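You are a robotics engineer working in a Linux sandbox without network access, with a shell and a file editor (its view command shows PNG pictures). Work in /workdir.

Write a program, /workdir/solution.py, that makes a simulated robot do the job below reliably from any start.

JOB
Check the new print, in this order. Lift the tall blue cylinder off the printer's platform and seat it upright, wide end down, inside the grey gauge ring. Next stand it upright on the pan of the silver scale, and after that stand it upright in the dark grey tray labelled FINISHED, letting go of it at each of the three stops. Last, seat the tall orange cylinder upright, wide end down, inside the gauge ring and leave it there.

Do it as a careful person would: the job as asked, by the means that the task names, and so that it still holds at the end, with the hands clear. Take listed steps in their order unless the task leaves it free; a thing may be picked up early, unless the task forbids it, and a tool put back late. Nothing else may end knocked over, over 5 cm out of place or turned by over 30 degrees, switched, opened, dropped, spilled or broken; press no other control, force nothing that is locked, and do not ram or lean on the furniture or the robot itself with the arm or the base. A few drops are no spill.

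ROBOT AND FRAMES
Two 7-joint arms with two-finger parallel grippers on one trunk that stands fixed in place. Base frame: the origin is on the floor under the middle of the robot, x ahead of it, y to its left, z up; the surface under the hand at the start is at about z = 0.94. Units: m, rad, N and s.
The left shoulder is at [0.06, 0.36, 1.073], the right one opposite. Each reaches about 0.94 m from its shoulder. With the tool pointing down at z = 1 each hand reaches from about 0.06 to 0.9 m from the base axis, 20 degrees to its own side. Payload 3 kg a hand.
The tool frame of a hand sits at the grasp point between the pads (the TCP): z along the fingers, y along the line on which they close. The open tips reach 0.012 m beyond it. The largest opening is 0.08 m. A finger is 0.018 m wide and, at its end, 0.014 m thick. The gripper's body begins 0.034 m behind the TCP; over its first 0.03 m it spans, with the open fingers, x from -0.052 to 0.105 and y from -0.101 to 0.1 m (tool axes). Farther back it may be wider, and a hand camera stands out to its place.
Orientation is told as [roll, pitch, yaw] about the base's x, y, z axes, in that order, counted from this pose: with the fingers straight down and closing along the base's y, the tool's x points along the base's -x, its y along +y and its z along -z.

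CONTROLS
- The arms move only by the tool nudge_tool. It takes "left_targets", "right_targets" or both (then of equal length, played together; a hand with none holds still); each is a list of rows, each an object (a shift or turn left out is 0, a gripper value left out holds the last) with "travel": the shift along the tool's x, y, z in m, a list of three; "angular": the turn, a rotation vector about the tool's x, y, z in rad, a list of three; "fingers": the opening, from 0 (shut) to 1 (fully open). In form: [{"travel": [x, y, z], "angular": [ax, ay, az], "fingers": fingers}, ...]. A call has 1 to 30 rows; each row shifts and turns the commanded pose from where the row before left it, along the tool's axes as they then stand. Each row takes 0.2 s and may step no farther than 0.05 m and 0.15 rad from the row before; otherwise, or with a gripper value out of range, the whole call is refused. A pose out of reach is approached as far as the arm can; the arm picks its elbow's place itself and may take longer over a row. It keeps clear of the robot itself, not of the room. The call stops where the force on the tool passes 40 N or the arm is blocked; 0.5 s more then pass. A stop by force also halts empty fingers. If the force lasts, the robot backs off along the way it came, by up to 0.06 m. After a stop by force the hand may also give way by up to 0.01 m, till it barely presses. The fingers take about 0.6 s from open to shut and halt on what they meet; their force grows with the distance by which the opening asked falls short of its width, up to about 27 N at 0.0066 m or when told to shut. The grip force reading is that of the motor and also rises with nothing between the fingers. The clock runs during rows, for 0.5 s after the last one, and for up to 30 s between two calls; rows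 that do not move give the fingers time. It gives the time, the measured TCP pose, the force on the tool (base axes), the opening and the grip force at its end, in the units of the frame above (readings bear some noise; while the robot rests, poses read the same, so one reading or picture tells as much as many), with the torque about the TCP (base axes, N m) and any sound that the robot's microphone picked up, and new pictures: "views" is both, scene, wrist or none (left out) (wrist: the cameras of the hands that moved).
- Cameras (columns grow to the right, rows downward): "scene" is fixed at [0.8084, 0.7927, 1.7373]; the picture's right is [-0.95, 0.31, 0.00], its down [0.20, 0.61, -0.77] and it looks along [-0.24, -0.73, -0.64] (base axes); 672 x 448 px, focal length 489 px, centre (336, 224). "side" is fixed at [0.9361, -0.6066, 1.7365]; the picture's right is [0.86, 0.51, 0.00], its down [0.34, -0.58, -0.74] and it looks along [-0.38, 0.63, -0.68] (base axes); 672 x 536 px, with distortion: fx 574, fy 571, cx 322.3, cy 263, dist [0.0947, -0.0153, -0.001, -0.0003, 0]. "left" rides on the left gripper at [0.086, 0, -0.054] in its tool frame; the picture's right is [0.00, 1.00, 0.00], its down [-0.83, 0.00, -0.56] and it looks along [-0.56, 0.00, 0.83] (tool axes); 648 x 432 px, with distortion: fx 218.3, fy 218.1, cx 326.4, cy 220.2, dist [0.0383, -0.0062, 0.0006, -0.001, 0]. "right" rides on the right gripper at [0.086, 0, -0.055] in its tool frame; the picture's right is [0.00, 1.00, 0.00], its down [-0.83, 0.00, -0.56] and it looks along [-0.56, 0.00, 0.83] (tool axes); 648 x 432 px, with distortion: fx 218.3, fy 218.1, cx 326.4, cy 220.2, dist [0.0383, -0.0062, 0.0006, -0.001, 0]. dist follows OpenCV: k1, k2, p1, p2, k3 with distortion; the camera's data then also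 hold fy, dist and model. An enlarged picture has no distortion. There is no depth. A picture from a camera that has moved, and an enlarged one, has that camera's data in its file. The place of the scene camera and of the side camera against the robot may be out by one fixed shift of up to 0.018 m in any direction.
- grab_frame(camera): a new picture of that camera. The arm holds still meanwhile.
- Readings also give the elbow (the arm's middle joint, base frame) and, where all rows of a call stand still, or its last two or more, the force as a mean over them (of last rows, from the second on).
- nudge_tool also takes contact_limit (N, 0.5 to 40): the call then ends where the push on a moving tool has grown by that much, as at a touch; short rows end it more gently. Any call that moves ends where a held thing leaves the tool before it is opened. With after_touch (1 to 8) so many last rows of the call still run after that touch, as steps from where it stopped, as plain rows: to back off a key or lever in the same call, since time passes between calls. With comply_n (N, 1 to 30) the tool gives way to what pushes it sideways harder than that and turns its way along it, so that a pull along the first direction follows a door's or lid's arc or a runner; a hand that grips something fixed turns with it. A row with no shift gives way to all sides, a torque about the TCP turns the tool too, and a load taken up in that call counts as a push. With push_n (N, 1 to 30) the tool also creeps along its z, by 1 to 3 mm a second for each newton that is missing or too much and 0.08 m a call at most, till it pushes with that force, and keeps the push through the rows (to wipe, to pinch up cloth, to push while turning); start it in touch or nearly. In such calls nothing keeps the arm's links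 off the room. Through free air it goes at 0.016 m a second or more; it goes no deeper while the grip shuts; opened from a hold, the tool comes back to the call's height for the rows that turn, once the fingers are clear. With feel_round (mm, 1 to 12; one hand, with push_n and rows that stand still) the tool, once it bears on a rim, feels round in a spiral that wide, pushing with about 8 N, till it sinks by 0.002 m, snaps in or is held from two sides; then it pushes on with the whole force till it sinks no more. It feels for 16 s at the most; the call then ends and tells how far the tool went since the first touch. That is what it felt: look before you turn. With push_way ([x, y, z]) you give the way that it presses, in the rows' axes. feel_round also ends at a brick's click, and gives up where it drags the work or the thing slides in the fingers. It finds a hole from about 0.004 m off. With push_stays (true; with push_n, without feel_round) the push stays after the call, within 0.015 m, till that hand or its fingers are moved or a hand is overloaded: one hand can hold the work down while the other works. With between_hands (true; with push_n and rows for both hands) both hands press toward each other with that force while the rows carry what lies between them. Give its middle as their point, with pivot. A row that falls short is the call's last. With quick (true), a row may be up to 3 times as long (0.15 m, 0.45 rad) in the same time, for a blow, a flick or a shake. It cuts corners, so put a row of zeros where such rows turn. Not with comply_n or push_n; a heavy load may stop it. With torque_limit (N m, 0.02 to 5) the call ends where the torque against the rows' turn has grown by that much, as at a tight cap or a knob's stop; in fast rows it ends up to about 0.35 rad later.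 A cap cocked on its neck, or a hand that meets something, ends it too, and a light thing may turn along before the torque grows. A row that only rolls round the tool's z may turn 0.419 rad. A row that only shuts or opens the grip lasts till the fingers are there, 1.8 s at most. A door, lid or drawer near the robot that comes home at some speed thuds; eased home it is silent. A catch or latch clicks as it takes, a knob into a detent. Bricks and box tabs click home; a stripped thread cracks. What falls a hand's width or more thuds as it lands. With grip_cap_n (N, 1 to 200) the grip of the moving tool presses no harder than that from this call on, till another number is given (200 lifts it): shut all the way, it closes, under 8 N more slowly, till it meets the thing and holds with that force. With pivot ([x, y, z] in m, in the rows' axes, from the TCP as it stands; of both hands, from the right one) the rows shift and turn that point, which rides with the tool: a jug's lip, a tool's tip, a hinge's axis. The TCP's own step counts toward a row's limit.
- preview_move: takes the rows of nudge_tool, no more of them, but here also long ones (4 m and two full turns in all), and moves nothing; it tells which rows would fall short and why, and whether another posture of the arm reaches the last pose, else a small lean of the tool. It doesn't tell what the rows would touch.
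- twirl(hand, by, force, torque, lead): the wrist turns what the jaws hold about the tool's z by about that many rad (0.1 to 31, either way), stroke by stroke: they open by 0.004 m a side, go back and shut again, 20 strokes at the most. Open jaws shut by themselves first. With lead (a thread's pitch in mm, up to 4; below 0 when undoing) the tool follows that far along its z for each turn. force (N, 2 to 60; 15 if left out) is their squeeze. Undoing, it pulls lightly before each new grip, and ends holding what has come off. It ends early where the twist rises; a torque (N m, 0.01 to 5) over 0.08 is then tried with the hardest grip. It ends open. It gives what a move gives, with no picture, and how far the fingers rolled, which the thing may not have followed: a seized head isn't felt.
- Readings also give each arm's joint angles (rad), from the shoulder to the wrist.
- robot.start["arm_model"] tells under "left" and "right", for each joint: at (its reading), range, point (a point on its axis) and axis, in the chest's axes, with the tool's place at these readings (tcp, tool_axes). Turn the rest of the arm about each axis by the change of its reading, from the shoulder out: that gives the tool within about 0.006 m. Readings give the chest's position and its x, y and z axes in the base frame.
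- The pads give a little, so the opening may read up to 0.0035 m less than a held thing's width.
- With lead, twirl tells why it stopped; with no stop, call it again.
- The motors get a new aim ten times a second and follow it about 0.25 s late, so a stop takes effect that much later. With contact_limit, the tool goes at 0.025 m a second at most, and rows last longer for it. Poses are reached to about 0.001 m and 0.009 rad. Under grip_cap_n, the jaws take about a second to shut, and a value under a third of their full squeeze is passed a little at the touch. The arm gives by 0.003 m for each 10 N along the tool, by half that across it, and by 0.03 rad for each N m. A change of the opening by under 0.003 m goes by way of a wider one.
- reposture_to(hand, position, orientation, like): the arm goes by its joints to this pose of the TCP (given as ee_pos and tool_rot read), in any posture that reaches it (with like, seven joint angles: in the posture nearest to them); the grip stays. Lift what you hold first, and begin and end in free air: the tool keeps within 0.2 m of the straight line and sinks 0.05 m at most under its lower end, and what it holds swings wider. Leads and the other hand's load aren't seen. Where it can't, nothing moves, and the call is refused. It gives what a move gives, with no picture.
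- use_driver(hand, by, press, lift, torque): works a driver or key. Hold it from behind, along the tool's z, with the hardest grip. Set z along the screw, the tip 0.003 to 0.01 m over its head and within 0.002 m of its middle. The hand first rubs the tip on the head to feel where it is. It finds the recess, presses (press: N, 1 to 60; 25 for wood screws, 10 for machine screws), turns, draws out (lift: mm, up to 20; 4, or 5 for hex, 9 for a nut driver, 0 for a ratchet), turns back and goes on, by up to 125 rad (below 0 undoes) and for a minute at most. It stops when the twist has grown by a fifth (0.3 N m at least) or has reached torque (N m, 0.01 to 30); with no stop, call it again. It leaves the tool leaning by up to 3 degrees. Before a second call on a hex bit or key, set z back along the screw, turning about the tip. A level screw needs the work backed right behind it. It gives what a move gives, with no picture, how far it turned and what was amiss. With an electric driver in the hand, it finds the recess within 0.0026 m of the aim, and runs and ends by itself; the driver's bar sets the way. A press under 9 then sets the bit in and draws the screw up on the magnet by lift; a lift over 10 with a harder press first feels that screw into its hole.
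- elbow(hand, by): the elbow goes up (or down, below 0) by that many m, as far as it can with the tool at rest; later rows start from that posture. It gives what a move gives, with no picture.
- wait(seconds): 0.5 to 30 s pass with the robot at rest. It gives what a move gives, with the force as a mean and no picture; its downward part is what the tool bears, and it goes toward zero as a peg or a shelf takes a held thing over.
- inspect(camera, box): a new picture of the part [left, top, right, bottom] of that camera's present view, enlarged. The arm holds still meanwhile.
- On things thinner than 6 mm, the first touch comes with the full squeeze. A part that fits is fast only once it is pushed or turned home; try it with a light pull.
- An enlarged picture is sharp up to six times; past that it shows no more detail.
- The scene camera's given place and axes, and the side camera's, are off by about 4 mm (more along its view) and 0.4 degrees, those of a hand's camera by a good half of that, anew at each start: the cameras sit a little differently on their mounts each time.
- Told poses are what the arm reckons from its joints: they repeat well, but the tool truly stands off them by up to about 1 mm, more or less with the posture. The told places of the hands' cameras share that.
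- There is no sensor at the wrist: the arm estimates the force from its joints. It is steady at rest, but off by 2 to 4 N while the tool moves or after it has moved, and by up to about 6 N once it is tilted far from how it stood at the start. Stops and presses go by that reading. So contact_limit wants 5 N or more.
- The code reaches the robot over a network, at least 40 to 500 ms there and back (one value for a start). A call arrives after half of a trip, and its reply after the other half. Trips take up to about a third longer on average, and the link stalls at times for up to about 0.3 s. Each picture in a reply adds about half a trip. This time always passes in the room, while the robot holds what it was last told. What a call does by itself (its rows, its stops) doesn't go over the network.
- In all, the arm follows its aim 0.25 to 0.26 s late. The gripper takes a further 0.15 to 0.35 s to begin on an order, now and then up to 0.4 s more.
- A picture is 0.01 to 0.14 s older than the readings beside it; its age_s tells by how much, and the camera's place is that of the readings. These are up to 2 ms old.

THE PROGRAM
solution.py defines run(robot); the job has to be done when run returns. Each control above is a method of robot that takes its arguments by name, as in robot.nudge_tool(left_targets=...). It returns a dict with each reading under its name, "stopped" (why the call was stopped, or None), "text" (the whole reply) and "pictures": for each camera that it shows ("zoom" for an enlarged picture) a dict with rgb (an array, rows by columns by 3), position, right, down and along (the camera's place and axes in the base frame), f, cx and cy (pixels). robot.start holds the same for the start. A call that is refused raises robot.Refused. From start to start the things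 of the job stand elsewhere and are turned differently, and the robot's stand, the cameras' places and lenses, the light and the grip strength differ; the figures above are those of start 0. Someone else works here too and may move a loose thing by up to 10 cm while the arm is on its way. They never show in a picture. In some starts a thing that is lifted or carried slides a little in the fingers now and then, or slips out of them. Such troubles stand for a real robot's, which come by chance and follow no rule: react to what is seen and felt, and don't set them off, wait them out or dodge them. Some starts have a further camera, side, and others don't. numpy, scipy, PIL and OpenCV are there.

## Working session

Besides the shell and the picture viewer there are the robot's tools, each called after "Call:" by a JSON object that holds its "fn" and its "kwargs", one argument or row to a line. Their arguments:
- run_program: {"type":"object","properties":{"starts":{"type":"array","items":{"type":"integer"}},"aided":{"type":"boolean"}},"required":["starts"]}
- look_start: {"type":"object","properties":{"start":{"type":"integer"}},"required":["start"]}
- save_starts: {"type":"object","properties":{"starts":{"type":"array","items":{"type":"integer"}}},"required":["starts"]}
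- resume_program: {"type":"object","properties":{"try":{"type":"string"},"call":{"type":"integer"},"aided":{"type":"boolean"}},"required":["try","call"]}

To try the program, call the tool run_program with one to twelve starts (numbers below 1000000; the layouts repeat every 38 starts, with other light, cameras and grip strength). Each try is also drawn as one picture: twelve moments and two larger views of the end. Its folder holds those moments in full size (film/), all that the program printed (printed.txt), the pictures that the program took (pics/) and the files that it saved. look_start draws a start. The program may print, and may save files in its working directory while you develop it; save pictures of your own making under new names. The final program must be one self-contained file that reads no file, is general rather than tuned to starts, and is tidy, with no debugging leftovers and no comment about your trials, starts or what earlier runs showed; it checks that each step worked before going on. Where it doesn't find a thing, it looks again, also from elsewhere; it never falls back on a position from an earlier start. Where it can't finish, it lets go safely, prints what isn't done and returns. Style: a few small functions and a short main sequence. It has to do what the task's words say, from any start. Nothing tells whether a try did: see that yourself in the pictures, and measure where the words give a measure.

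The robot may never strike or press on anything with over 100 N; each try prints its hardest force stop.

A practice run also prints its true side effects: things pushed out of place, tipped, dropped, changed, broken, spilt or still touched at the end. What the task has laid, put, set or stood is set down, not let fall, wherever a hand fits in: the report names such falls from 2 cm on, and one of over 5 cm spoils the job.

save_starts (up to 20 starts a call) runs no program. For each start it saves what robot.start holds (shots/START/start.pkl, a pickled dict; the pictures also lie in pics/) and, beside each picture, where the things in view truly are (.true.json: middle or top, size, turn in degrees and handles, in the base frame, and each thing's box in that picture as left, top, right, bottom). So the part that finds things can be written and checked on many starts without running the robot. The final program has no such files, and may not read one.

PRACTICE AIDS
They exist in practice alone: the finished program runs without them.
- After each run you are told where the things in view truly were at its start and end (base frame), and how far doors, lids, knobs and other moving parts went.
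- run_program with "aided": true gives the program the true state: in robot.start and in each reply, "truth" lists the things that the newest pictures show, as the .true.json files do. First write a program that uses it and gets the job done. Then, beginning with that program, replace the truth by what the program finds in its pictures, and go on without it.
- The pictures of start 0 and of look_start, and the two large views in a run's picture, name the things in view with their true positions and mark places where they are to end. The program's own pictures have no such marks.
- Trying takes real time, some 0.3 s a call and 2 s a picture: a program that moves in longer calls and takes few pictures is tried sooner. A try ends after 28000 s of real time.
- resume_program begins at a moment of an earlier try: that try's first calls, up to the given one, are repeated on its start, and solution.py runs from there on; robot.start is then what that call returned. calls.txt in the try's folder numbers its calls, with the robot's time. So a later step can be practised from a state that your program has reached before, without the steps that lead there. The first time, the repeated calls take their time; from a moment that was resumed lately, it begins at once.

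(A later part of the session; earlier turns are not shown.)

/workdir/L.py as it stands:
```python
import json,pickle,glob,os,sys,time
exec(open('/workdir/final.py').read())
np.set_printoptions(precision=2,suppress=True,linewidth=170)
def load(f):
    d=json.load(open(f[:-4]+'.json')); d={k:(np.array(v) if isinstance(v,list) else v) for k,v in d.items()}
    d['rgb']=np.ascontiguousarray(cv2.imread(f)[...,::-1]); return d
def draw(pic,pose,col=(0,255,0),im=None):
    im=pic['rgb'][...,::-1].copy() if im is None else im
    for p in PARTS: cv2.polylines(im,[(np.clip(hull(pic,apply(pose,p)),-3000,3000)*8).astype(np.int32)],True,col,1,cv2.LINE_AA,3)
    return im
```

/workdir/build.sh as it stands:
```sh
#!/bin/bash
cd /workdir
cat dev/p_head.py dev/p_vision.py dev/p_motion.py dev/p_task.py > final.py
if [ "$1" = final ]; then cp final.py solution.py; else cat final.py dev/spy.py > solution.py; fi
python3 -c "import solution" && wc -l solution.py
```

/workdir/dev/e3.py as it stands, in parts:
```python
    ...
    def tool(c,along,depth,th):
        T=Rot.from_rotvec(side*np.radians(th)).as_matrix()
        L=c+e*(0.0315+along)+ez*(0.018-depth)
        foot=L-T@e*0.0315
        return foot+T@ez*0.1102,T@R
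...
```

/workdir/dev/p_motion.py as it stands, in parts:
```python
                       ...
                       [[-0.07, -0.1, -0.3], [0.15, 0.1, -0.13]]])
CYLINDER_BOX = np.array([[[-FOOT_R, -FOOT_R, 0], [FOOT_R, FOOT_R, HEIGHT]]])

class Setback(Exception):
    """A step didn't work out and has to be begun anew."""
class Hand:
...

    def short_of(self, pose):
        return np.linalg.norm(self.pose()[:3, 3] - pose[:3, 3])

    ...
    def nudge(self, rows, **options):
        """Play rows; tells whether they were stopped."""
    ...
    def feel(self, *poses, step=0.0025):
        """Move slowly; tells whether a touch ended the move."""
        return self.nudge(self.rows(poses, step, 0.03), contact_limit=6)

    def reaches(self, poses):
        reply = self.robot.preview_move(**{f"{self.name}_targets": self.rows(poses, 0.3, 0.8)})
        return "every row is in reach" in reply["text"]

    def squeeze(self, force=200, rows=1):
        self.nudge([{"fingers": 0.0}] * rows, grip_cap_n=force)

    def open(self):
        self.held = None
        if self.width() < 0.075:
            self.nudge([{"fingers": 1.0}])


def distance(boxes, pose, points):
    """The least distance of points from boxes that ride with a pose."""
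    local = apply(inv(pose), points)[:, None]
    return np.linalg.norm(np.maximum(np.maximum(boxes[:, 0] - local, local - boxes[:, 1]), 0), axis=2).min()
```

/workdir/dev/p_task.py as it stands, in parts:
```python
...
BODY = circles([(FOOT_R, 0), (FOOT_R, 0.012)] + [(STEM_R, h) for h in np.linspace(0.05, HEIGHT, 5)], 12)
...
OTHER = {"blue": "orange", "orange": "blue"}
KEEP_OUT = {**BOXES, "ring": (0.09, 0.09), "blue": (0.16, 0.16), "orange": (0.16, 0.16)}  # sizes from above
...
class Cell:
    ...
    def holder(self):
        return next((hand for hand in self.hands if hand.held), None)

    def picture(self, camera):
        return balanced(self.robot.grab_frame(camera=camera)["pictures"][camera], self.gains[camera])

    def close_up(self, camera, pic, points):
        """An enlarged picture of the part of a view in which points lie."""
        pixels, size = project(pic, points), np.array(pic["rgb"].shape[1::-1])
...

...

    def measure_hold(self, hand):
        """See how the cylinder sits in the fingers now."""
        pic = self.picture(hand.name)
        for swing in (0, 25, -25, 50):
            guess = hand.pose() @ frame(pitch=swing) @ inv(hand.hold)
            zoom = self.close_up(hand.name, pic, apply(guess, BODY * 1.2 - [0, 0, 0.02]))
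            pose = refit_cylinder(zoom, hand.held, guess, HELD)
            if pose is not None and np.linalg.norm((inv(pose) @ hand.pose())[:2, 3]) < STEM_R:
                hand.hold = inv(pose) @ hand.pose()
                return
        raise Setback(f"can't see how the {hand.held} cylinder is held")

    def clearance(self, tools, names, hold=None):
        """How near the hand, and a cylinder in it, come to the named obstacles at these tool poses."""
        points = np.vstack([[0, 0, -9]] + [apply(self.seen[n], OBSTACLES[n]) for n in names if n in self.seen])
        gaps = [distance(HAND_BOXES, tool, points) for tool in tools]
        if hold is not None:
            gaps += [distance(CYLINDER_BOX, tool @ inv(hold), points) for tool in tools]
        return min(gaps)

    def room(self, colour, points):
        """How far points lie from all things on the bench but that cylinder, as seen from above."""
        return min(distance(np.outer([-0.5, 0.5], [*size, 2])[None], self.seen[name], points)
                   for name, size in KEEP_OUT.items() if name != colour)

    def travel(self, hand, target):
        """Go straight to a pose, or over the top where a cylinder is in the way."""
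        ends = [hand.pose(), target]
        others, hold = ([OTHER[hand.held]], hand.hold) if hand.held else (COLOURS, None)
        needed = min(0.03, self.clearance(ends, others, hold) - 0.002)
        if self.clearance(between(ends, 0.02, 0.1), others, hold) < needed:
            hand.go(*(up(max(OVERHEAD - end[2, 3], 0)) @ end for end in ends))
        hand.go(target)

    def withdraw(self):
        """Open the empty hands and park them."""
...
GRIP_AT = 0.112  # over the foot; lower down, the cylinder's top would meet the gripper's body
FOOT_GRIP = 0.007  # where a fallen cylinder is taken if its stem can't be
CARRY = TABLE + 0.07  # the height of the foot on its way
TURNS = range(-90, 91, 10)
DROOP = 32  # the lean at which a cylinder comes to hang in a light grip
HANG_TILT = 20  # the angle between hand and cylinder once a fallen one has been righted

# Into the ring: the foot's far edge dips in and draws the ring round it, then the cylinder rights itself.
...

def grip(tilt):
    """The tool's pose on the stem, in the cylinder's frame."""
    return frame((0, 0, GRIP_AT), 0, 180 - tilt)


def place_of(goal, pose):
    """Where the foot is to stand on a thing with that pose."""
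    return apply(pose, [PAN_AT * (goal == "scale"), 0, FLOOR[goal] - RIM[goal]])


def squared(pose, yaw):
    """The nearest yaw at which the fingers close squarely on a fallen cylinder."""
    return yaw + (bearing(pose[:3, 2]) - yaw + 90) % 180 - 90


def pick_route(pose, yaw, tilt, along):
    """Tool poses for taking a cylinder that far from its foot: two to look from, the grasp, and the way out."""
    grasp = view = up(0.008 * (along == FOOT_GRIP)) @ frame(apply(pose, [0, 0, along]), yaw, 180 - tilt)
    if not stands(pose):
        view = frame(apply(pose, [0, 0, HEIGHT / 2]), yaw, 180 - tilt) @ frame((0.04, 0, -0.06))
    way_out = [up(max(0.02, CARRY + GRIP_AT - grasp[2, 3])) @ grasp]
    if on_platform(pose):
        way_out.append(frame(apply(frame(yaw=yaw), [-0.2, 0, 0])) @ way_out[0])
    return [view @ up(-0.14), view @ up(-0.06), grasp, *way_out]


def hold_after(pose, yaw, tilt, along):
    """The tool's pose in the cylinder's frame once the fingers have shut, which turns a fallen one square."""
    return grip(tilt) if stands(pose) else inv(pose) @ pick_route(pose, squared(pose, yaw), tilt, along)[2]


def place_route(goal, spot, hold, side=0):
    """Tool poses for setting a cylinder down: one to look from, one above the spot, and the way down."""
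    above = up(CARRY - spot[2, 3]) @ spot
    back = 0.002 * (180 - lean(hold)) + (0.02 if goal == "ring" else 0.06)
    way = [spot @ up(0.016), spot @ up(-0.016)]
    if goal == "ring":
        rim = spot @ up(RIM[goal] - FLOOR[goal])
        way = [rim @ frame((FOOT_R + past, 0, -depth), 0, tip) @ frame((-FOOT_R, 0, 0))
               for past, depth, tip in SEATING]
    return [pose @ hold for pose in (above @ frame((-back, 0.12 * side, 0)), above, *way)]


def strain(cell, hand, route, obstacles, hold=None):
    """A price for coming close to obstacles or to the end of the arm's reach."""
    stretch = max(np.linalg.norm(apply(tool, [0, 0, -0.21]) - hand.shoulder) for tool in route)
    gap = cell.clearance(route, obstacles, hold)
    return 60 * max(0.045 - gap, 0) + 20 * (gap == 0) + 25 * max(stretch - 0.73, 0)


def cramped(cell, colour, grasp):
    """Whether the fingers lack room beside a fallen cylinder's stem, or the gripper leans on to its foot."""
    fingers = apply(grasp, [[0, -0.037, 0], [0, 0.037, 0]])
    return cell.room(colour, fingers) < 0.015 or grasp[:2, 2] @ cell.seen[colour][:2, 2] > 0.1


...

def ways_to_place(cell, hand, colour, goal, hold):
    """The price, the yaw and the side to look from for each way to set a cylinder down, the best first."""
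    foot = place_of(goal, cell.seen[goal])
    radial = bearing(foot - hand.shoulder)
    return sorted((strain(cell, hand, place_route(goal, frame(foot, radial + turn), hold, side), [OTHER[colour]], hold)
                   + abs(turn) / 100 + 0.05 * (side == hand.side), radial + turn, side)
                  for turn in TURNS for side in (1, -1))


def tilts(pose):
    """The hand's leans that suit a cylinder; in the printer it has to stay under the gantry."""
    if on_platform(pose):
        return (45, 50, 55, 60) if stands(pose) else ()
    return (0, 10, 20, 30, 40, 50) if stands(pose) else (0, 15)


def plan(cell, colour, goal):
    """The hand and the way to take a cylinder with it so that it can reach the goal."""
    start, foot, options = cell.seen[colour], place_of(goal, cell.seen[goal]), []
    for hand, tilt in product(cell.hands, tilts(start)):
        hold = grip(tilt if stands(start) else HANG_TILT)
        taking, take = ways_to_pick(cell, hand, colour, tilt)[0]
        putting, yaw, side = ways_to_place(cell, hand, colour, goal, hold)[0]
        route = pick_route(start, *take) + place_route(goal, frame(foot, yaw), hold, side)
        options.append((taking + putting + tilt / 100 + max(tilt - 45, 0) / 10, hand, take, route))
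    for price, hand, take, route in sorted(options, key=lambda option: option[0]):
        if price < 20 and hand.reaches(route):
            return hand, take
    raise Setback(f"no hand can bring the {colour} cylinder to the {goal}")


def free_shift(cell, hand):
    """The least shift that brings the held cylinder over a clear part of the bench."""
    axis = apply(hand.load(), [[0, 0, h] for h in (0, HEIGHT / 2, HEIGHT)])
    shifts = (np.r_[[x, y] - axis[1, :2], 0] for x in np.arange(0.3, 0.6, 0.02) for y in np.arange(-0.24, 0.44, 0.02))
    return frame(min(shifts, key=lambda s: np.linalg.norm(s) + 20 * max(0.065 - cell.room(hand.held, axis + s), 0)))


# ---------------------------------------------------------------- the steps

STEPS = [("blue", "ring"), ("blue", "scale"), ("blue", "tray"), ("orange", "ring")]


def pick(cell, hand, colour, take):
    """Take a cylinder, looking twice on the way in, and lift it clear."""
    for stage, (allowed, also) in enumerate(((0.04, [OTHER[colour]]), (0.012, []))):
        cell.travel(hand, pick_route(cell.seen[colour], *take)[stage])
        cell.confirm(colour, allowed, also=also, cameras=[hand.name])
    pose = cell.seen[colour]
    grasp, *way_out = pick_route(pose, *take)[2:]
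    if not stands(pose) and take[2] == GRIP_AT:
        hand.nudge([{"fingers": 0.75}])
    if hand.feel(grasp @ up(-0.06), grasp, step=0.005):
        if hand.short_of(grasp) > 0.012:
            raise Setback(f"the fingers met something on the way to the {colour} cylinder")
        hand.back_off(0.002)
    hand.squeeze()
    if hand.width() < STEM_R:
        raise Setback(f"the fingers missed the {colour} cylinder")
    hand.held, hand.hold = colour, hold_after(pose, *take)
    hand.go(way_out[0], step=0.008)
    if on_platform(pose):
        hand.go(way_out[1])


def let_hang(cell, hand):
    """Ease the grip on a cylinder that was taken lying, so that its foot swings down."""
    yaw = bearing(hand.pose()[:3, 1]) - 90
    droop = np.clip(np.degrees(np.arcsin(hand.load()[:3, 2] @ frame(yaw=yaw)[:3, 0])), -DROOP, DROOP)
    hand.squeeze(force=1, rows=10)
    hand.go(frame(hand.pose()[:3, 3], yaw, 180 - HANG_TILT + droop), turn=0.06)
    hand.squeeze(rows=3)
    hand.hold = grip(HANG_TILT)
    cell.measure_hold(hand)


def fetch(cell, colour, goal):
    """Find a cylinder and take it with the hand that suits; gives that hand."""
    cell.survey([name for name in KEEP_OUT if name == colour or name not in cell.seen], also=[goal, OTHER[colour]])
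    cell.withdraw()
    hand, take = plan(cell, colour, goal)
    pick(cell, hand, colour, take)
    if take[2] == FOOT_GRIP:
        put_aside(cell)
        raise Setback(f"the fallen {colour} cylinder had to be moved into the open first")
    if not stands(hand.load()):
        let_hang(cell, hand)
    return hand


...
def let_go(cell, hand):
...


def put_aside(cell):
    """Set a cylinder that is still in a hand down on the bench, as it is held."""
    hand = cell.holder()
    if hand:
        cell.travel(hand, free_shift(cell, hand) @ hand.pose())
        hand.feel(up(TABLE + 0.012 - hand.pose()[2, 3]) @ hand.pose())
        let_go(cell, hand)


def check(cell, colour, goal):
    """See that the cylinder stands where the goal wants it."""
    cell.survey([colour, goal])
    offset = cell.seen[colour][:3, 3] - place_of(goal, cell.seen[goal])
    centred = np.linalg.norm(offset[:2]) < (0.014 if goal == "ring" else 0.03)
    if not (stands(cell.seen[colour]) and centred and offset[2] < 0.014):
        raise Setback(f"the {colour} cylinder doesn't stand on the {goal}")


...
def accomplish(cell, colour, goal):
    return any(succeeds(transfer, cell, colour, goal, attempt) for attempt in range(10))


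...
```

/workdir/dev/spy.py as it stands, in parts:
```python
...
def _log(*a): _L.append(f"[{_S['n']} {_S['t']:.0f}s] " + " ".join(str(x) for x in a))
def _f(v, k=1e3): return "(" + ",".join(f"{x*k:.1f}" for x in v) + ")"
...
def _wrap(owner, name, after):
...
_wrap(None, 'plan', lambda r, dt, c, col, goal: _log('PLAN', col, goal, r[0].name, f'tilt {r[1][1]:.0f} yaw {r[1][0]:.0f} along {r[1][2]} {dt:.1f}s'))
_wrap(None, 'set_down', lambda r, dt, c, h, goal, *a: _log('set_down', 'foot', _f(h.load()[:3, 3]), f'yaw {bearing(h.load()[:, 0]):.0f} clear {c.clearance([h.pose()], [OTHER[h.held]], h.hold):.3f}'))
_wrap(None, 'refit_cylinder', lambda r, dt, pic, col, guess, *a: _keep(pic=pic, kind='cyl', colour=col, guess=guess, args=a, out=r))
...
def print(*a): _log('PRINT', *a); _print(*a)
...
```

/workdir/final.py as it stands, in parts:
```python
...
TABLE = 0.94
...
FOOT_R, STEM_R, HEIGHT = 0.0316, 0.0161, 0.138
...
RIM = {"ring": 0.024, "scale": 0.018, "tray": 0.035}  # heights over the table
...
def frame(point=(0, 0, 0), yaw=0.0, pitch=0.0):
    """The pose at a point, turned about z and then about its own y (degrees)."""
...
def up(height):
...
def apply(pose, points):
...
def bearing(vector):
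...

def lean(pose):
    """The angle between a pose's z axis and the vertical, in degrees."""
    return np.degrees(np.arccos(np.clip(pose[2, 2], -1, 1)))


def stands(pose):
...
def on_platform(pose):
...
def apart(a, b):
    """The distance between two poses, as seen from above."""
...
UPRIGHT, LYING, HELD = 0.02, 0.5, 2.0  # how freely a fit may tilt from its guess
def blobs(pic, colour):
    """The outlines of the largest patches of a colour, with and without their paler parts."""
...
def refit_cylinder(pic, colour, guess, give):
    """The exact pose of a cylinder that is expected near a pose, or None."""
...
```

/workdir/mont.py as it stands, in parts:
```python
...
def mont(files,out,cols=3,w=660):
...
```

```bash
cd /workdir && grep -v "look" runs/029_start25/log.txt | head -42 | cut -c1-170; echo; grep -v look runs/029_start22/log.txt | head -62| cut -c1-150
```

```text
[7 5s] PLAN blue ring right tilt 45 yaw 6 along 0.112 0.4s
[15 31s]   move right (914.7,-268.8,1154.2) F (0.8,-2.5,0.3) w 0.08  
[16 32s]   move right (914.7,-268.8,1153.8) F (0.9,-1.6,0.1) w 0.0318  
[19 39s]   move right (419.7,-21.4,1124.0) F (2.8,-2.1,-2.8) w 0.0  
[19 39s] PRINT Setback: the blue cylinder slipped out of the fingers.
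[25 46s] PLAN blue ring right tilt 0 yaw 15 along 0.112 0.2s
[33 58s]   move right (284.8,-93.6,1079.7) F (0.8,0.4,0.5) w 0.06  
[34 64s]   move right (281.0,-92.6,954.0) F (0.4,-0.4,0.2) w 0.06  
[35 65s]   move right (281.0,-92.6,954.0) F (0.4,-0.5,0.3) w 0.032  
[37 73s]   move right (280.1,-92.7,1120.8) F (0.8,0.2,-1.1) w 0.0323  
[39 80s]   move right (280.4,-92.8,1121.1) F (1.5,-2.6,-2.7) w 0.032  
[44 80s] PRINT Setback: can't see how the blue cylinder is held.
[48 85s] ring (585.0,-82.0,959.7)err(5.0,-2.0,-4.3)
[54 89s] PRINT Setback: can't see how the blue cylinder is held.
[56 98s]   move right (580.4,40.5,1083.4) F (0.9,-0.6,-0.4) w 0.0 STOP 17 (right hand): the held thing left the tool; the commanded pose is now the measured 
[56 98s] PRINT Setback: the blue cylinder slipped out of the fingers.
[63 105s] PLAN blue ring right tilt 0 yaw 17 along 0.112 0.2s
[71 120s]   move right (577.9,39.1,1079.2) F (1.3,-0.1,-1.0) w 0.06  
[72 126s]   move right (574.4,36.5,952.6) F (0.8,0.3,2.4) w 0.06  
[73 127s]   move right (574.3,36.6,952.6) F (0.6,0.2,2.5) w 0.032  
[75 135s]   move right (574.3,37.1,1122.3) F (1.4,-0.6,-1.4) w 0.0323  
[77 140s]   move right (574.1,37.1,1122.1) F (1.6,-2.3,-2.8) w 0.0318  
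[82 140s] PRINT Setback: can't see how the blue cylinder is held.
[86 146s] ring (583.5,-79.6,960.1)err(3.5,0.4,-3.9)
[92 149s] PRINT Setback: can't see how the blue cylinder is held.
[96 155s] ring (584.5,-82.4,959.5)err(4.5,-2.4,-4.5)
[102 158s] PRINT Setback: can't see how the blue cylinder is held.
[104 170s]   move right (577.8,39.9,1047.6) F (1.2,-0.8,-0.5) w 0.032  
[105 175s]   move right (577.2,40.1,1008.8) F (1.8,-0.2,0.5) w 0.032 STOP 18 (right hand): touch; the commanded pose now lies on the row's line, as far along a 
[112 183s] PLAN blue ring right tilt 0 yaw 8 along 0.112 0.2s
[119 196s]   move right (571.7,36.4,1080.0) F (0.7,0.4,-0.2) w 0.06  
[120 202s]   move right (567.3,35.0,954.3) F (1.3,0.2,0.4) w 0.06  
[121 203s]   move right (567.2,35.1,954.4) F (1.7,0.2,-0.1) w 0.032  
[123 211s]   move right (566.3,35.5,1122.6) F (1.4,-0.2,-2.2) w 0.0325  
[125 216s]   move right (566.7,35.6,1121.6) F (2.2,-2.3,-2.0) w 0.032  
[130 216s] PRINT Setback: can't see how the blue cylinder is held.
[134 222s] ring (583.8,-80.5,960.3)err(3.8,-0.5,-3.7)
[140 224s] PRINT Setback: can't see how the blue cylinder is held.
[144 231s] ring (583.3,-79.1,960.0)err(3.3,0.9,-4.0)
[150 234s] PRINT Setback: can't see how the blue cylinder is held.
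[152 246s]   move right (580.7,41.4,1048.2) F (1.9,-0.5,-0.5) w 0.032  
[153 250s]   move right (581.1,41.3,1014.6) F (1.3,0.1,0.2) w 0.032 STOP 17 (right hand): touch; the commanded pose now lies on the row's line, as far along a 

[7 5s]   preview right hand would fall short: row 5 (row 5: the arm is stretched; short by 0.009 m and 0.0 rad; another posture of the arm reaches the
[8 5s] PLAN blue ring right tilt 50 yaw 6 along 0.112 0.3s
[15 28s]   move right (960.4,-265.8,1157.7) F (-0.6,1.1,-0.3) w 0.0801  
[16 30s]   move right (960.3,-265.9,1157.6) F (-0.7,0.6,0.3) w 0.0322  
[20 36s] INJECT drop blue ring (670.3,-143.6,1138.4) dir 2
[21 39s] PRINT Setback: injected drop.
[27 44s] PLAN blue ring right tilt 15 yaw 33 along 0.112 0.2s
[34 57s]   move right (747.8,-347.4,1069.0) F (-1.8,0.5,1.1) w 0.0595  
[35 63s]   move right (787.8,-348.3,958.3) F (0.9,0.7,0.0) w 0.0595  
[36 65s]   move right (786.3,-347.2,958.2) F (-2.9,2.2,-0.3) w 0.0406  
[37 70s]   move right (786.5,-349.5,1121.6) F (-3.0,0.6,-2.9) w 0.0322  
[38 73s]   move right (787.5,-348.7,1122.0) F (0.8,1.2,0.6) w 0.0325  
[40 77s]   move right (787.3,-349.0,1121.6) F (0.6,0.2,-1.2) w 0.0318  
[42 77s] hold tcp in cyl (-12.5,-3.4,105.4) tilt 37.4 lean 14.5 err(2.8,4.6,0.4) truetilt 19
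[47 81s] ring (630.9,-76.3,962.8)err(0.9,3.7,-1.2)
[50 86s] hold tcp in cyl (-6.6,-2.3,107.2) tilt 33.1 lean 4.7 err(0.7,1.7,-1.5) truetilt 5
[51 90s]   move right (641.1,-73.3,1083.7) F (-0.8,0.6,0.8) w 0.0318  
[52 96s]   move right (630.7,-78.8,1052.0) F (0.2,1.6,1.4) w 0.0318 STOP 26 (right hand): touch; the commanded pose now lies on the row's line, as far
[52 96s] set_down foot (635.3,-73.5,944.8) yaw 26 clear 0.278
[60 105s] PLAN blue scale right tilt 0 yaw 26 along 0.112 0.5s
[67 124s]   move right (634.6,-74.6,1057.2) F (0.3,0.5,1.0) w 0.0794  
[68 125s]   move right (634.8,-74.6,1057.5) F (-0.4,1.4,1.4) w 0.0318  
[74 134s] hold tcp in cyl (0.6,-1.7,113.7) tilt -0.5 lean 0.7 err(0.2,1.2,-2.7) 
[75 138s]   move right (511.0,-248.6,1087.1) F (-0.2,1.4,2.3) w 0.0318  
[76 141s]   move right (509.9,-248.2,1069.7) F (-0.4,0.1,2.3) w 0.0318 STOP 10 (right hand): touch; the commanded pose now lies on the row's line, as 
[76 141s] set_down foot (509.4,-246.8,956.0) yaw 14 clear 0.409
[85 151s] PLAN blue tray right tilt 30 yaw 14 along 0.112 0.5s
[92 168s]   move right (507.9,-246.7,1070.9) F (-0.7,1.0,1.6) w 0.0798  
[93 169s]   move right (508.0,-246.9,1070.8) F (-1.0,0.9,1.3) w 0.0318  
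[100 180s] hold tcp in cyl (-1.0,-2.1,116.9) tilt 29.2 lean 1.1 err(-0.3,1.8,-3.2) truetilt 1
[101 184s]   move right (622.0,177.7,1075.2) F (-1.2,0.6,1.4) w 0.0318  
[102 187s]   move right (621.8,177.4,1057.1) F (-0.2,-0.2,1.8) w 0.0318 STOP 11 (right hand): touch; the commanded pose now lies on the row's line, as
[102 187s] set_down foot (621.0,179.7,940.2) yaw 44 clear 0.063
[114 199s] PLAN orange ring right tilt 20 yaw 57 along 0.112 0.7s
[122 223s]   move right (465.4,285.6,1051.3) F (0.3,0.3,2.3) w 0.0798  
[123 225s]   move right (465.9,285.3,1051.0) F (0.2,0.3,1.6) w 0.0322  
[126 231s] INJECT drop orange ring (584.4,33.1,1122.1) dir 347
[127 234s] PRINT Setback: injected drop.
[133 240s] PLAN orange ring right tilt 0 yaw 40 along 0.112 0.2s
[141 254s]   move right (419.7,-41.0,1082.4) F (0.8,1.3,0.6) w 0.0595  
[142 260s]   move right (417.1,-42.6,956.6) F (-0.4,0.9,1.2) w 0.0595  
[143 262s]   move right (417.5,-42.8,956.8) F (-0.9,-0.2,0.3) w 0.0318  
[145 270s]   move right (417.1,-42.9,1122.4) F (1.3,1.1,-0.5) w 0.0322  
[147 275s]   move right (417.4,-42.5,1122.1) F (1.0,-0.2,-0.9) w 0.0318  
[152 275s] PRINT Setback: can't see how the orange cylinder is held.
[157 281s] ring (635.4,-75.5,963.0)err(0.4,0.5,-1.0)
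[163 285s] PRINT Setback: can't see how the orange cylinder is held.
[165 298s]   move right (519.0,-80.6,1047.4) F (0.3,0.6,0.9) w 0.0318  
[166 304s]   move right (518.0,-80.7,974.3) F (-0.1,0.9,0.5) w 0.0318  
[167 306s]   move right (517.4,-81.1,962.6) F (-0.8,1.5,-0.3) w 0.0318 STOP 7 (right hand): touch; the commanded pose now lies on the row's line, as f
[175 315s] PLAN orange ring right tilt 0 yaw 9 along 0.112 0.2s
[183 331s]   move right (522.7,-94.3,1093.6) F (-0.7,-0.2,1.0) w 0.0598  
[184 337s]   move right (521.2,-94.2,959.6) F (0.0,1.8,2.1) w 0.0598  
[185 338s]   move right (521.3,-94.2,959.6) F (0.0,1.7,1.9) w 0.0318  
[187 346s]   move right (521.6,-94.7,1121.9) F (-0.4,0.7,-0.9) w 0.0325  
[189 351s]   move right (521.4,-94.3,1121.4) F (0.0,0.5,0.0) w 0.0318  
[194 351s] PRINT Setback: can't see how the orange cylinder is held.
[198 356s] ring (635.1,-73.8,962.1)err(1.1,2.2,-1.9)
[204 359s] PRINT Setback: can't see how the orange cylinder is held.
[209 364s] ring (634.1,-73.3,962.0)err(0.1,2.7,-2.0)
[215 368s] PRINT Setback: can't see how the orange cylinder is held.
[220 374s] ring (635.5,-75.6,963.0)err(1.5,0.4,-1.0)
```

```bash
cd /workdir && python3 - <<'E'
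from L import *
import mont
fs=[]
for run,calls in (('029_start25',(41,51,79,127)),('029_start22',(149,160,191,201))):
    V=pickle.load(open(f'runs/{run}/fits.pkl','rb'))
    for c in calls:
        v=[v for v in V if v['call']==c and v['kind']=='cyl'][0]; pic=v['pic']; im=pic['rgb'][...,::-1].copy()
        for b in blobs(pic,v['colour'])[:3]: cv2.polylines(im,[b],True,(0,0,255))
        draw(pic,v['guess'],im=im)
        print(run,c,'guess lean',round(lean(v['guess'])),[(t['tilt'],t['centre']) for t in v['truth'].get('cyl',[])])
        fs.append(f'/tmp/h{run}{c}.png'); cv2.imwrite(fs[-1],im)
mont.mont(fs,'mine/m1.png',4,420)
E
sed -n 1,8p runs/029_start25/log.txt | cut -c1-200 >/dev/null; grep -E "^\[(2[0-4]|3[0-2]) " runs/029_start25/log.txt | cut -c1-200; grep -E "^\[(13[0-9]|140) " runs/029_start22/log.txt | cut -c1-200
```

```text
029_start25 41 guess lean 32 [(145, [0.299, -0.088, 1.157]), (0, [0.278, 0.104, 1.009]), (145, [0.299, -0.088, 1.157]), (0, [0.278, 0.104, 1.009]), (145, [0.299, -0.088, 1.157]), (0, [0.278, 0.104, 1.009]), (145, [0.299, -0.088, 1.157]), (0, [0.278, 0.104, 1.009]), (145, [0.299, -0.088, 1.157]), (0, [0.278, 0.104, 1.009])]
029_start25 51 guess lean 0 [(113, [0.617, -0.072, 1.141]), (0, [0.278, 0.104, 1.009]), (113, [0.617, -0.072, 1.141]), (0, [0.278, 0.104, 1.009]), (113, [0.617, -0.072, 1.141]), (0, [0.278, 0.104, 1.009]), (113, [0.617, -0.072, 1.141]), (0, [0.278, 0.104, 1.009]), (113, [0.617, -0.072, 1.141]), (0, [0.278, 0.104, 1.009])]
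029_start25 79 guess lean 32 [(96, [0.61, 0.048, 1.132]), (0, [0.278, 0.104, 1.009]), (96, [0.61, 0.048, 1.132]), (0, [0.278, 0.104, 1.009]), (96, [0.61, 0.048, 1.132]), (0, [0.278, 0.104, 1.009]), (96, [0.61, 0.048, 1.132]), (0, [0.278, 0.104, 1.009]), (96, [0.61, 0.048, 1.132]), (0, [0.278, 0.104, 1.009])]
029_start25 127 guess lean 32 [(94, [0.604, 0.041, 1.128]), (0, [0.278, 0.104, 1.009]), (94, [0.604, 0.041, 1.128]), (0, [0.278, 0.104, 1.009]), (94, [0.604, 0.041, 1.128]), (0, [0.278, 0.104, 1.009]), (94, [0.604, 0.041, 1.128]), (0, [0.278, 0.104, 1.009]), (94, [0.604, 0.041, 1.128]), (0, [0.278, 0.104, 1.009])]
029_start22 149 guess lean 32 [(0, [0.62, 0.176, 1.013]), (133, [0.44, -0.024, 1.153]), (0, [0.62, 0.176, 1.013]), (133, [0.44, -0.024, 1.153]), (0, [0.62, 0.176, 1.013]), (133, [0.44, -0.024, 1.153]), (0, [0.62, 0.176, 1.013]), (133, [0.44, -0.024, 1.153]), (0, [0.62, 0.176, 1.013]), (133, [0.44, -0.024, 1.153])]
029_start22 160 guess lean 0 [(0, [0.62, 0.176, 1.013]), (101, [0.674, -0.065, 1.132]), (0, [0.62, 0.176, 1.013]), (101, [0.674, -0.065, 1.132]), (0, [0.62, 0.176, 1.013]), (101, [0.674, -0.065, 1.132]), (0, [0.62, 0.176, 1.013]), (101, [0.674, -0.065, 1.132]), (0, [0.62, 0.176, 1.013]), (101, [0.674, -0.065, 1.132])]
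029_start22 191 guess lean 32 [(0, [0.62, 0.176, 1.013]), (128, [0.554, -0.089, 1.149]), (0, [0.62, 0.176, 1.013]), (128, [0.554, -0.089, 1.149]), (0, [0.62, 0.176, 1.013]), (128, [0.554, -0.089, 1.149]), (0, [0.62, 0.176, 1.013]), (128, [0.554, -0.089, 1.149]), (0, [0.62, 0.176, 1.013]), (128, [0.554, -0.089, 1.149])]
029_start22 201 guess lean 0 [(0, [0.62, 0.176, 1.013]), (97, [0.677, -0.061, 1.127]), (0, [0.62, 0.176, 1.013]), (97, [0.677, -0.061, 1.127]), (0, [0.62, 0.176, 1.013]), (97, [0.677, -0.062, 1.127]), (0, [0.62, 0.176, 1.013]), (97, [0.677, -0.062, 1.127]), (0, [0.62, 0.176, 1.013]), (97, [0.677, -0.061, 1.127])]
[24 46s] look right blue:(387.4,-65.1,969.2) lean97 err(2.1,-1.5,-2.8) truetilt 97 ring:(580.0,-85.0,964.0) err(0.0,-5.0,0.0) orange:NONE 1.6s
[32 55s] look right blue:(388.2,-66.9,969.9) lean98 err(3.0,-2.4,-4.2) truetilt 97 1.0s
[132 240s] look right orange:(502.9,30.1,970.3) lean98 err(0.8,1.8,-2.7) truetilt 97 ring:(635.0,-77.5,964.0) err(0.0,-1.5,0.0) blue:(620.6,178.2,942.6) err(0.4,2.3,-1.4)  2.2s
[133 240s] PLAN orange ring right tilt 0 yaw 40 along 0.112 0.2s
[137 248s] look right orange:(502.6,30.0,970.9) lean98 err(0.6,1.6,-2.1) truetilt 97 blue:(619.8,177.8,944.4) err(-0.5,1.9,0.4)  1.8s
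[140 252s] look right orange:(501.6,29.6,972.2) lean98 err(-0.4,1.4,-1.7) truetilt 97 0.8s
```

View /workdir/mine/m1.png

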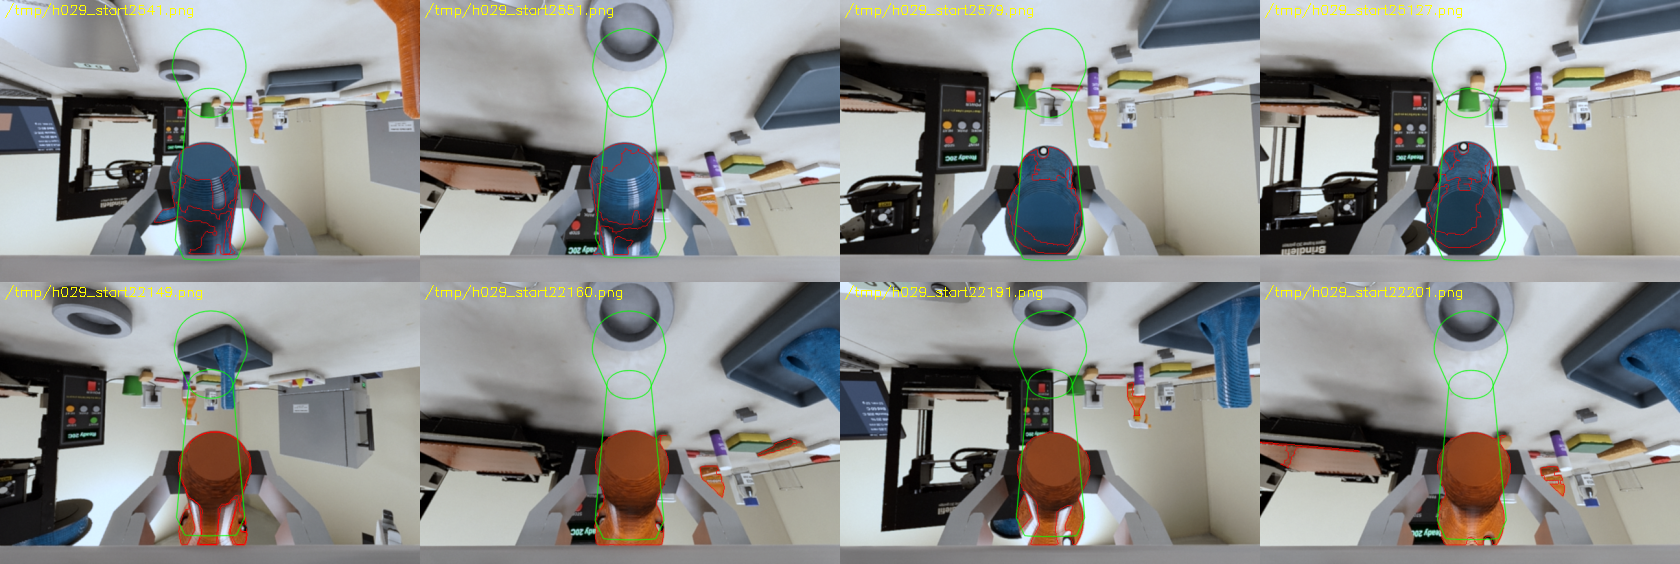

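```bash
cd /workdir && cp dev/p_task.py dev/p_task_v3.bak && python3 - <<'E'
p='dev/p_task.py'; s=open(p).read()
def sub(a,b,n=1):
    global s
    assert a in s, a
    s=s.replace(a,b,n)
def block(a,b,new):
    global s
    s=s[:s.index(a)]+new+s[s.index(b):]
block('    def measure_hold','    def clearance','''    def measure_hold(self, hand):
        """See how the cylinder sits in the fingers now."""
        pic = self.picture(hand.name)
        for swing in (0, 20, -20):
            guess = hand.pose() @ frame(pitch=swing) @ inv(hand.hold)
            zoom = self.close_up(hand.name, pic, apply(guess, BODY * 1.2 - [0, 0, 0.02]))
            pose = refit_cylinder(zoom, hand.held, guess, HELD)
            if pose is not None and np.linalg.norm((inv(pose) @ hand.pose())[:2, 3]) < STEM_R:
                hand.hold = inv(pose) @ hand.pose()
                return
        raise Setback(f"can't see how the {hand.held} cylinder is held")

''')
block('    def room(','    def travel','''    def room(self, colour, points):
        """How far points lie from all things on the bench but that cylinder, as seen from above."""
        return min(distance(np.outer([-0.5, 0.5], [*size, 2])[None], self.seen[name], points)
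                   for name, size in KEEP_OUT.items() if name != colour)

    def intrusion(self, tool):
        """How deep fingers or gripper would reach into the ring, the scale or the tray."""
        depth = 0
        for name in RIM:
            local = apply(inv(self.seen[name]) @ tool, HAND_FRONT)
            over = np.all(np.abs(local[:, :2]) < np.add(KEEP_OUT[name], 0.01) / 2, axis=1)
            depth = np.max(-local[over, 2], initial=depth)
        return depth

''')
sub('''DROOP = 32  # the lean at which a cylinder comes to hang in a light grip
HANG_TILT = 20  # the angle between hand and cylinder once a fallen one has been righted
''','''RIGHTING = -37  # with this tilt the hand takes a fallen cylinder so that it can stand it up
FALLEN = 97  # the lean of a cylinder that lies on the bench
''')
block('def grip(','def place_of','''def grip(tilt, along=GRIP_AT):
    """The tool's pose on a cylinder, in the cylinder's frame."""
    return frame((0, 0, along), 0, 180 - tilt)


''')
block('def squared','def pick_route','')
block('def hold_after','def place_route','''def hold_after(pose, yaw, tilt, along):
    """The tool's pose in the cylinder's frame once the fingers have shut, which turns a fallen one square."""
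    x, _, z = frame(yaw=-yaw)[:3, :3] @ pose[:3, 2]
    return grip(tilt + np.degrees(np.arctan2(x, z)), along)


''')
block('def cramped','def ways_to_place','''def takes(pose, radial, tilt):
    """The yaws and places on a cylinder that suit a hand with that tilt, each after its price."""
    if stands(pose):
        return [(abs(turn) / 100, radial + turn, GRIP_AT) for turn in ([0] if on_platform(pose) else TURNS)]
    turn = wrapped(bearing(pose[:3, 2]) - radial)
    if tilt == RIGHTING:
        return [(abs(turn) / 100 + FORBIDDEN * (abs(turn) > 110), radial + turn, GRIP_AT)]
    square = radial + wrapped(2 * turn) / 2
    skews = (0, 30, -30) if tilt == 0 or abs(turn) > 90 else ()
    return [(5, square, FOOT_GRIP)] + [(4 + abs(skew) / 30, square + skew, GRIP_AT) for skew in skews]


def best_take(cell, hand, colour, pose, tilt):
    """The price of the best way to take a cylinder at that pose, and its yaw, tilt and place on the cylinder."""
    obstacles, ways = [OTHER[colour]] + ([] if on_platform(pose) else ["printer"]), []
    for price, yaw, along in takes(pose, hand.radial(pose[:3, 3]), tilt):
        take = yaw, tilt, along
        route = pick_route(pose, *take)
        price += max(strain(cell, hand, route, obstacles),
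                     strain(cell, hand, route[2:], [OTHER[colour]], hold_after(pose, *take)))
        ways.append((price + 500 * cell.intrusion(route[2]), take))
    return min(ways)


''')
sub("radial = bearing(foot - hand.shoulder)","radial = hand.radial(foot)")
sub("+ 20 * (gap == 0)","+ FORBIDDEN * (gap == 0)")
sub('''TURNS = range(-90, 91, 10)
''','''TURNS = range(-90, 91, 10)
FORBIDDEN = 30  # a price that rules a way out
''')
sub("if stands(pose) else (0, 15)","if stands(pose) else (RIGHTING, 0, 15)")
block('def plan','# ---------------------------------------------------------------- the steps','''def plan(cell, colour, goal):
    """The hand and the way to take a cylinder with it so that, if it stands, it can reach the goal."""
    start, foot, options = cell.seen[colour], place_of(goal, cell.seen[goal]), []
    for hand, tilt in product(cell.hands, tilts(start)):
        price, take = best_take(cell, hand, colour, start, tilt)
        route = pick_route(start, *take)
        if stands(start):
            putting, yaw, side = ways_to_place(cell, hand, colour, goal, grip(tilt))[0]
            price, route = price + putting, route + place_route(goal, frame(foot, yaw), grip(tilt), side)
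        options.append((price + tilt / 100 + max(tilt - 45, 0) / 10, hand, take, route))
    for price, hand, take, route in sorted(options, key=lambda option: option[0]):
        if price < FORBIDDEN - 1 and hand.reaches(route):
            return hand, take
    raise Setback(f"no hand can bring the {colour} cylinder to the {goal}")


def resting_pose(hand, x, y):
    """The held cylinder at a place on the bench: upright if the hold allows, else lying ready to be righted."""
    radial = hand.radial((x, y, 0))
    if lean(hand.hold) > 110:
        return frame((x, y, TABLE), radial)
    if hand.hold[0, 2] > 0:
        yaw, pitch = radial, FALLEN
    else:
        yaw, pitch = radial + np.copysign(100, wrapped(bearing(hand.pose()[:3, 1]) - 90 - radial)), -FALLEN
    return frame((x, y, TABLE + 0.024), yaw, pitch) @ up(-HEIGHT / 2)


def ways_aside(cell, hand):
    """Tool poses that rest the held cylinder on clear parts of the bench, the best first."""
    ways = []
    for x, y in product(np.arange(0.3, 0.65, 0.025), np.arange(-0.25, 0.45, 0.025)):
        pose = resting_pose(hand, x, y)
        room = cell.room(hand.held, apply(pose, [[0, 0, h] for h in (0, HEIGHT / 2, HEIGHT)]))
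        price = apart(pose, hand.load()) + 200 * max(0.05 - room, 0)
        price += strain(cell, hand, [pose @ hand.hold], [OTHER[hand.held], "printer"], hand.hold)
        if not stands(pose):
            price += best_take(cell, hand, hand.held, pose, RIGHTING)[0]
        ways.append((price, pose @ hand.hold))
    return [tool for _, tool in sorted(ways, key=lambda way: way[0])]


''')
sub('''    if not stands(pose) and take[2] == GRIP_AT:
        hand.nudge([{"fingers": 0.75}])
''','')
block('def let_hang','def fetch','')
sub('''    if take[2] == FOOT_GRIP:
        put_aside(cell)
        raise Setback(f"the fallen {colour} cylinder had to be moved into the open first")
    if not stands(hand.load()):
        let_hang(cell, hand)
''','''    if not stands(cell.seen[colour]):
        put_aside(cell)
        raise Setback(f"the {colour} cylinder was lying and had to be turned first")
''')
block('def put_aside','def check','''def put_aside(cell):
    """Set a cylinder that is still in a hand down on the bench."""
    hand = cell.holder()
    if hand:
        routes = ([up(CARRY + GRIP_AT - tool[2, 3]) @ tool, tool] for tool in ways_aside(cell, hand)[:40])
        above, rest = next(filter(hand.reaches, routes), [hand.pose()] * 2)
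        cell.travel(hand, above)
        hand.feel(up(TABLE + 0.012 - rest[2, 3]) @ rest, step=0.005)
        let_go(cell, hand)


''')
sub("for attempt in range(10)","for attempt in range(12)")
open(p,'w').write(s)
p='dev/p_motion.py'; s=open(p).read()
sub('''CYLINDER_BOX =''','''HAND_FRONT = np.array([*product([-0.01, 0.01], [-0.054, 0.054], [0.012]),  # fingertips and the gripper's face
                       *product([-0.052, 0.105], np.linspace(-0.1, 0.1, 9), [-0.034])])
CYLINDER_BOX =''')
sub('''    def short_of(''','''    def radial(self, point):
        """The yaw at which the hand points straight from its shoulder to a point."""
        return bearing(point - self.shoulder)

    def short_of(''')
sub('''    def squeeze(self, force=200, rows=1):
        self.nudge([{"fingers": 0.0}] * rows, grip_cap_n=force)
''','''    def squeeze(self):
        self.nudge([{"fingers": 0.0}])
''')
open(p,'w').write(s)
p='dev/p_vision.py'; s=open(p).read()
sub('''def lean(pose):''','''def wrapped(degrees):
    return (degrees + 180) % 360 - 180


def lean(pose):''')
open(p,'w').write(s)
E
./build.sh; sed -n 1,40p kin.py
```

```text
992 solution.py
import pickle,numpy as np
from scipy.spatial.transform import Rotation as Rot
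from scipy.optimize import least_squares
d=pickle.load(open('/workdir/shots/0/start.pkl','rb'))
CH=np.array([0,0,1.073])
def fk(hand,q,model=d['arm_model']):
    m=model[hand]; R=np.eye(3); t=np.zeros(3); pts=[]
    for a,p,dq in zip(m['axis'],m['point'],np.array(q)-m['at']):
        a=np.array(a);a=a/np.linalg.norm(a);p=np.array(p)
        pts.append(R@p+t+CH)
        Ri=Rot.from_rotvec(a*dq).as_matrix()
        t=t+R@(p-Ri@p); R=R@Ri
    return R@np.array(m['tcp'])+t+CH, R@np.array(m['tool_axes']).T, pts
def ori(yaw,tilt,spin=0):
    return Rot.from_euler('ZY',[yaw,-tilt]).as_matrix()@np.diag([-1.,1,-1])@Rot.from_euler('z',spin).as_matrix()
def ik(hand,p,R,q0=None):
    m=d['arm_model'][hand]; lo,hi=np.array(m['range']).T
    q0=np.array(m['at'] if q0 is None else q0)
    def f(q):
        a,b,_=fk(hand,q)
        return np.r_[a-p,0.2*Rot.from_matrix(b@R.T).as_rotvec(),0.0005*(q-q0)]
    r=least_squares(f,np.clip(q0,lo+.021,hi-.021),bounds=(lo+.02,hi-.02))
    return r.x,np.linalg.norm(r.fun[:6])
if __name__=='__main__':
    np.set_printoptions(precision=2,suppress=True)
    for p in [(0.96,-0.167,1.15),(0.96,-0.217,1.15),(0.96,-0.217,1.18),(0.91,-0.217,1.15),(0.81,-0.217,1.15)]:
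        for tilt in (45,50,55,60,70,80):
            for yaw in (0,10):
                q,e=ik('right',np.array(p),ori(np.radians(yaw),np.radians(tilt)))
                print(p,tilt,yaw,q,round(e,4))
```

```bash
cd /workdir && sed -i 's/price + tilt \/ 100 + max/price + abs(tilt) \/ 100 + max/; s/price < FORBIDDEN - 1/price < FORBIDDEN/' dev/p_task.py && python3 - <<'E'
p='/workdir/dev/spy.py'; s=open(p).read()
s=s.replace("_wrap(None, 'set_down'","_wrap(None, 'ways_aside', lambda r, dt, c, h: _log('aside', _f(r[0][:3, 3]), f'T {180 - lean(h.hold):.0f} yaw {bearing(r[0][:3, 1]) - 90:.0f} {dt:.1f}s'))\n_wrap(None, 'set_down'",1)
open(p,'w').write(s)
E
./build.sh
```

```text
993 solution.py
```

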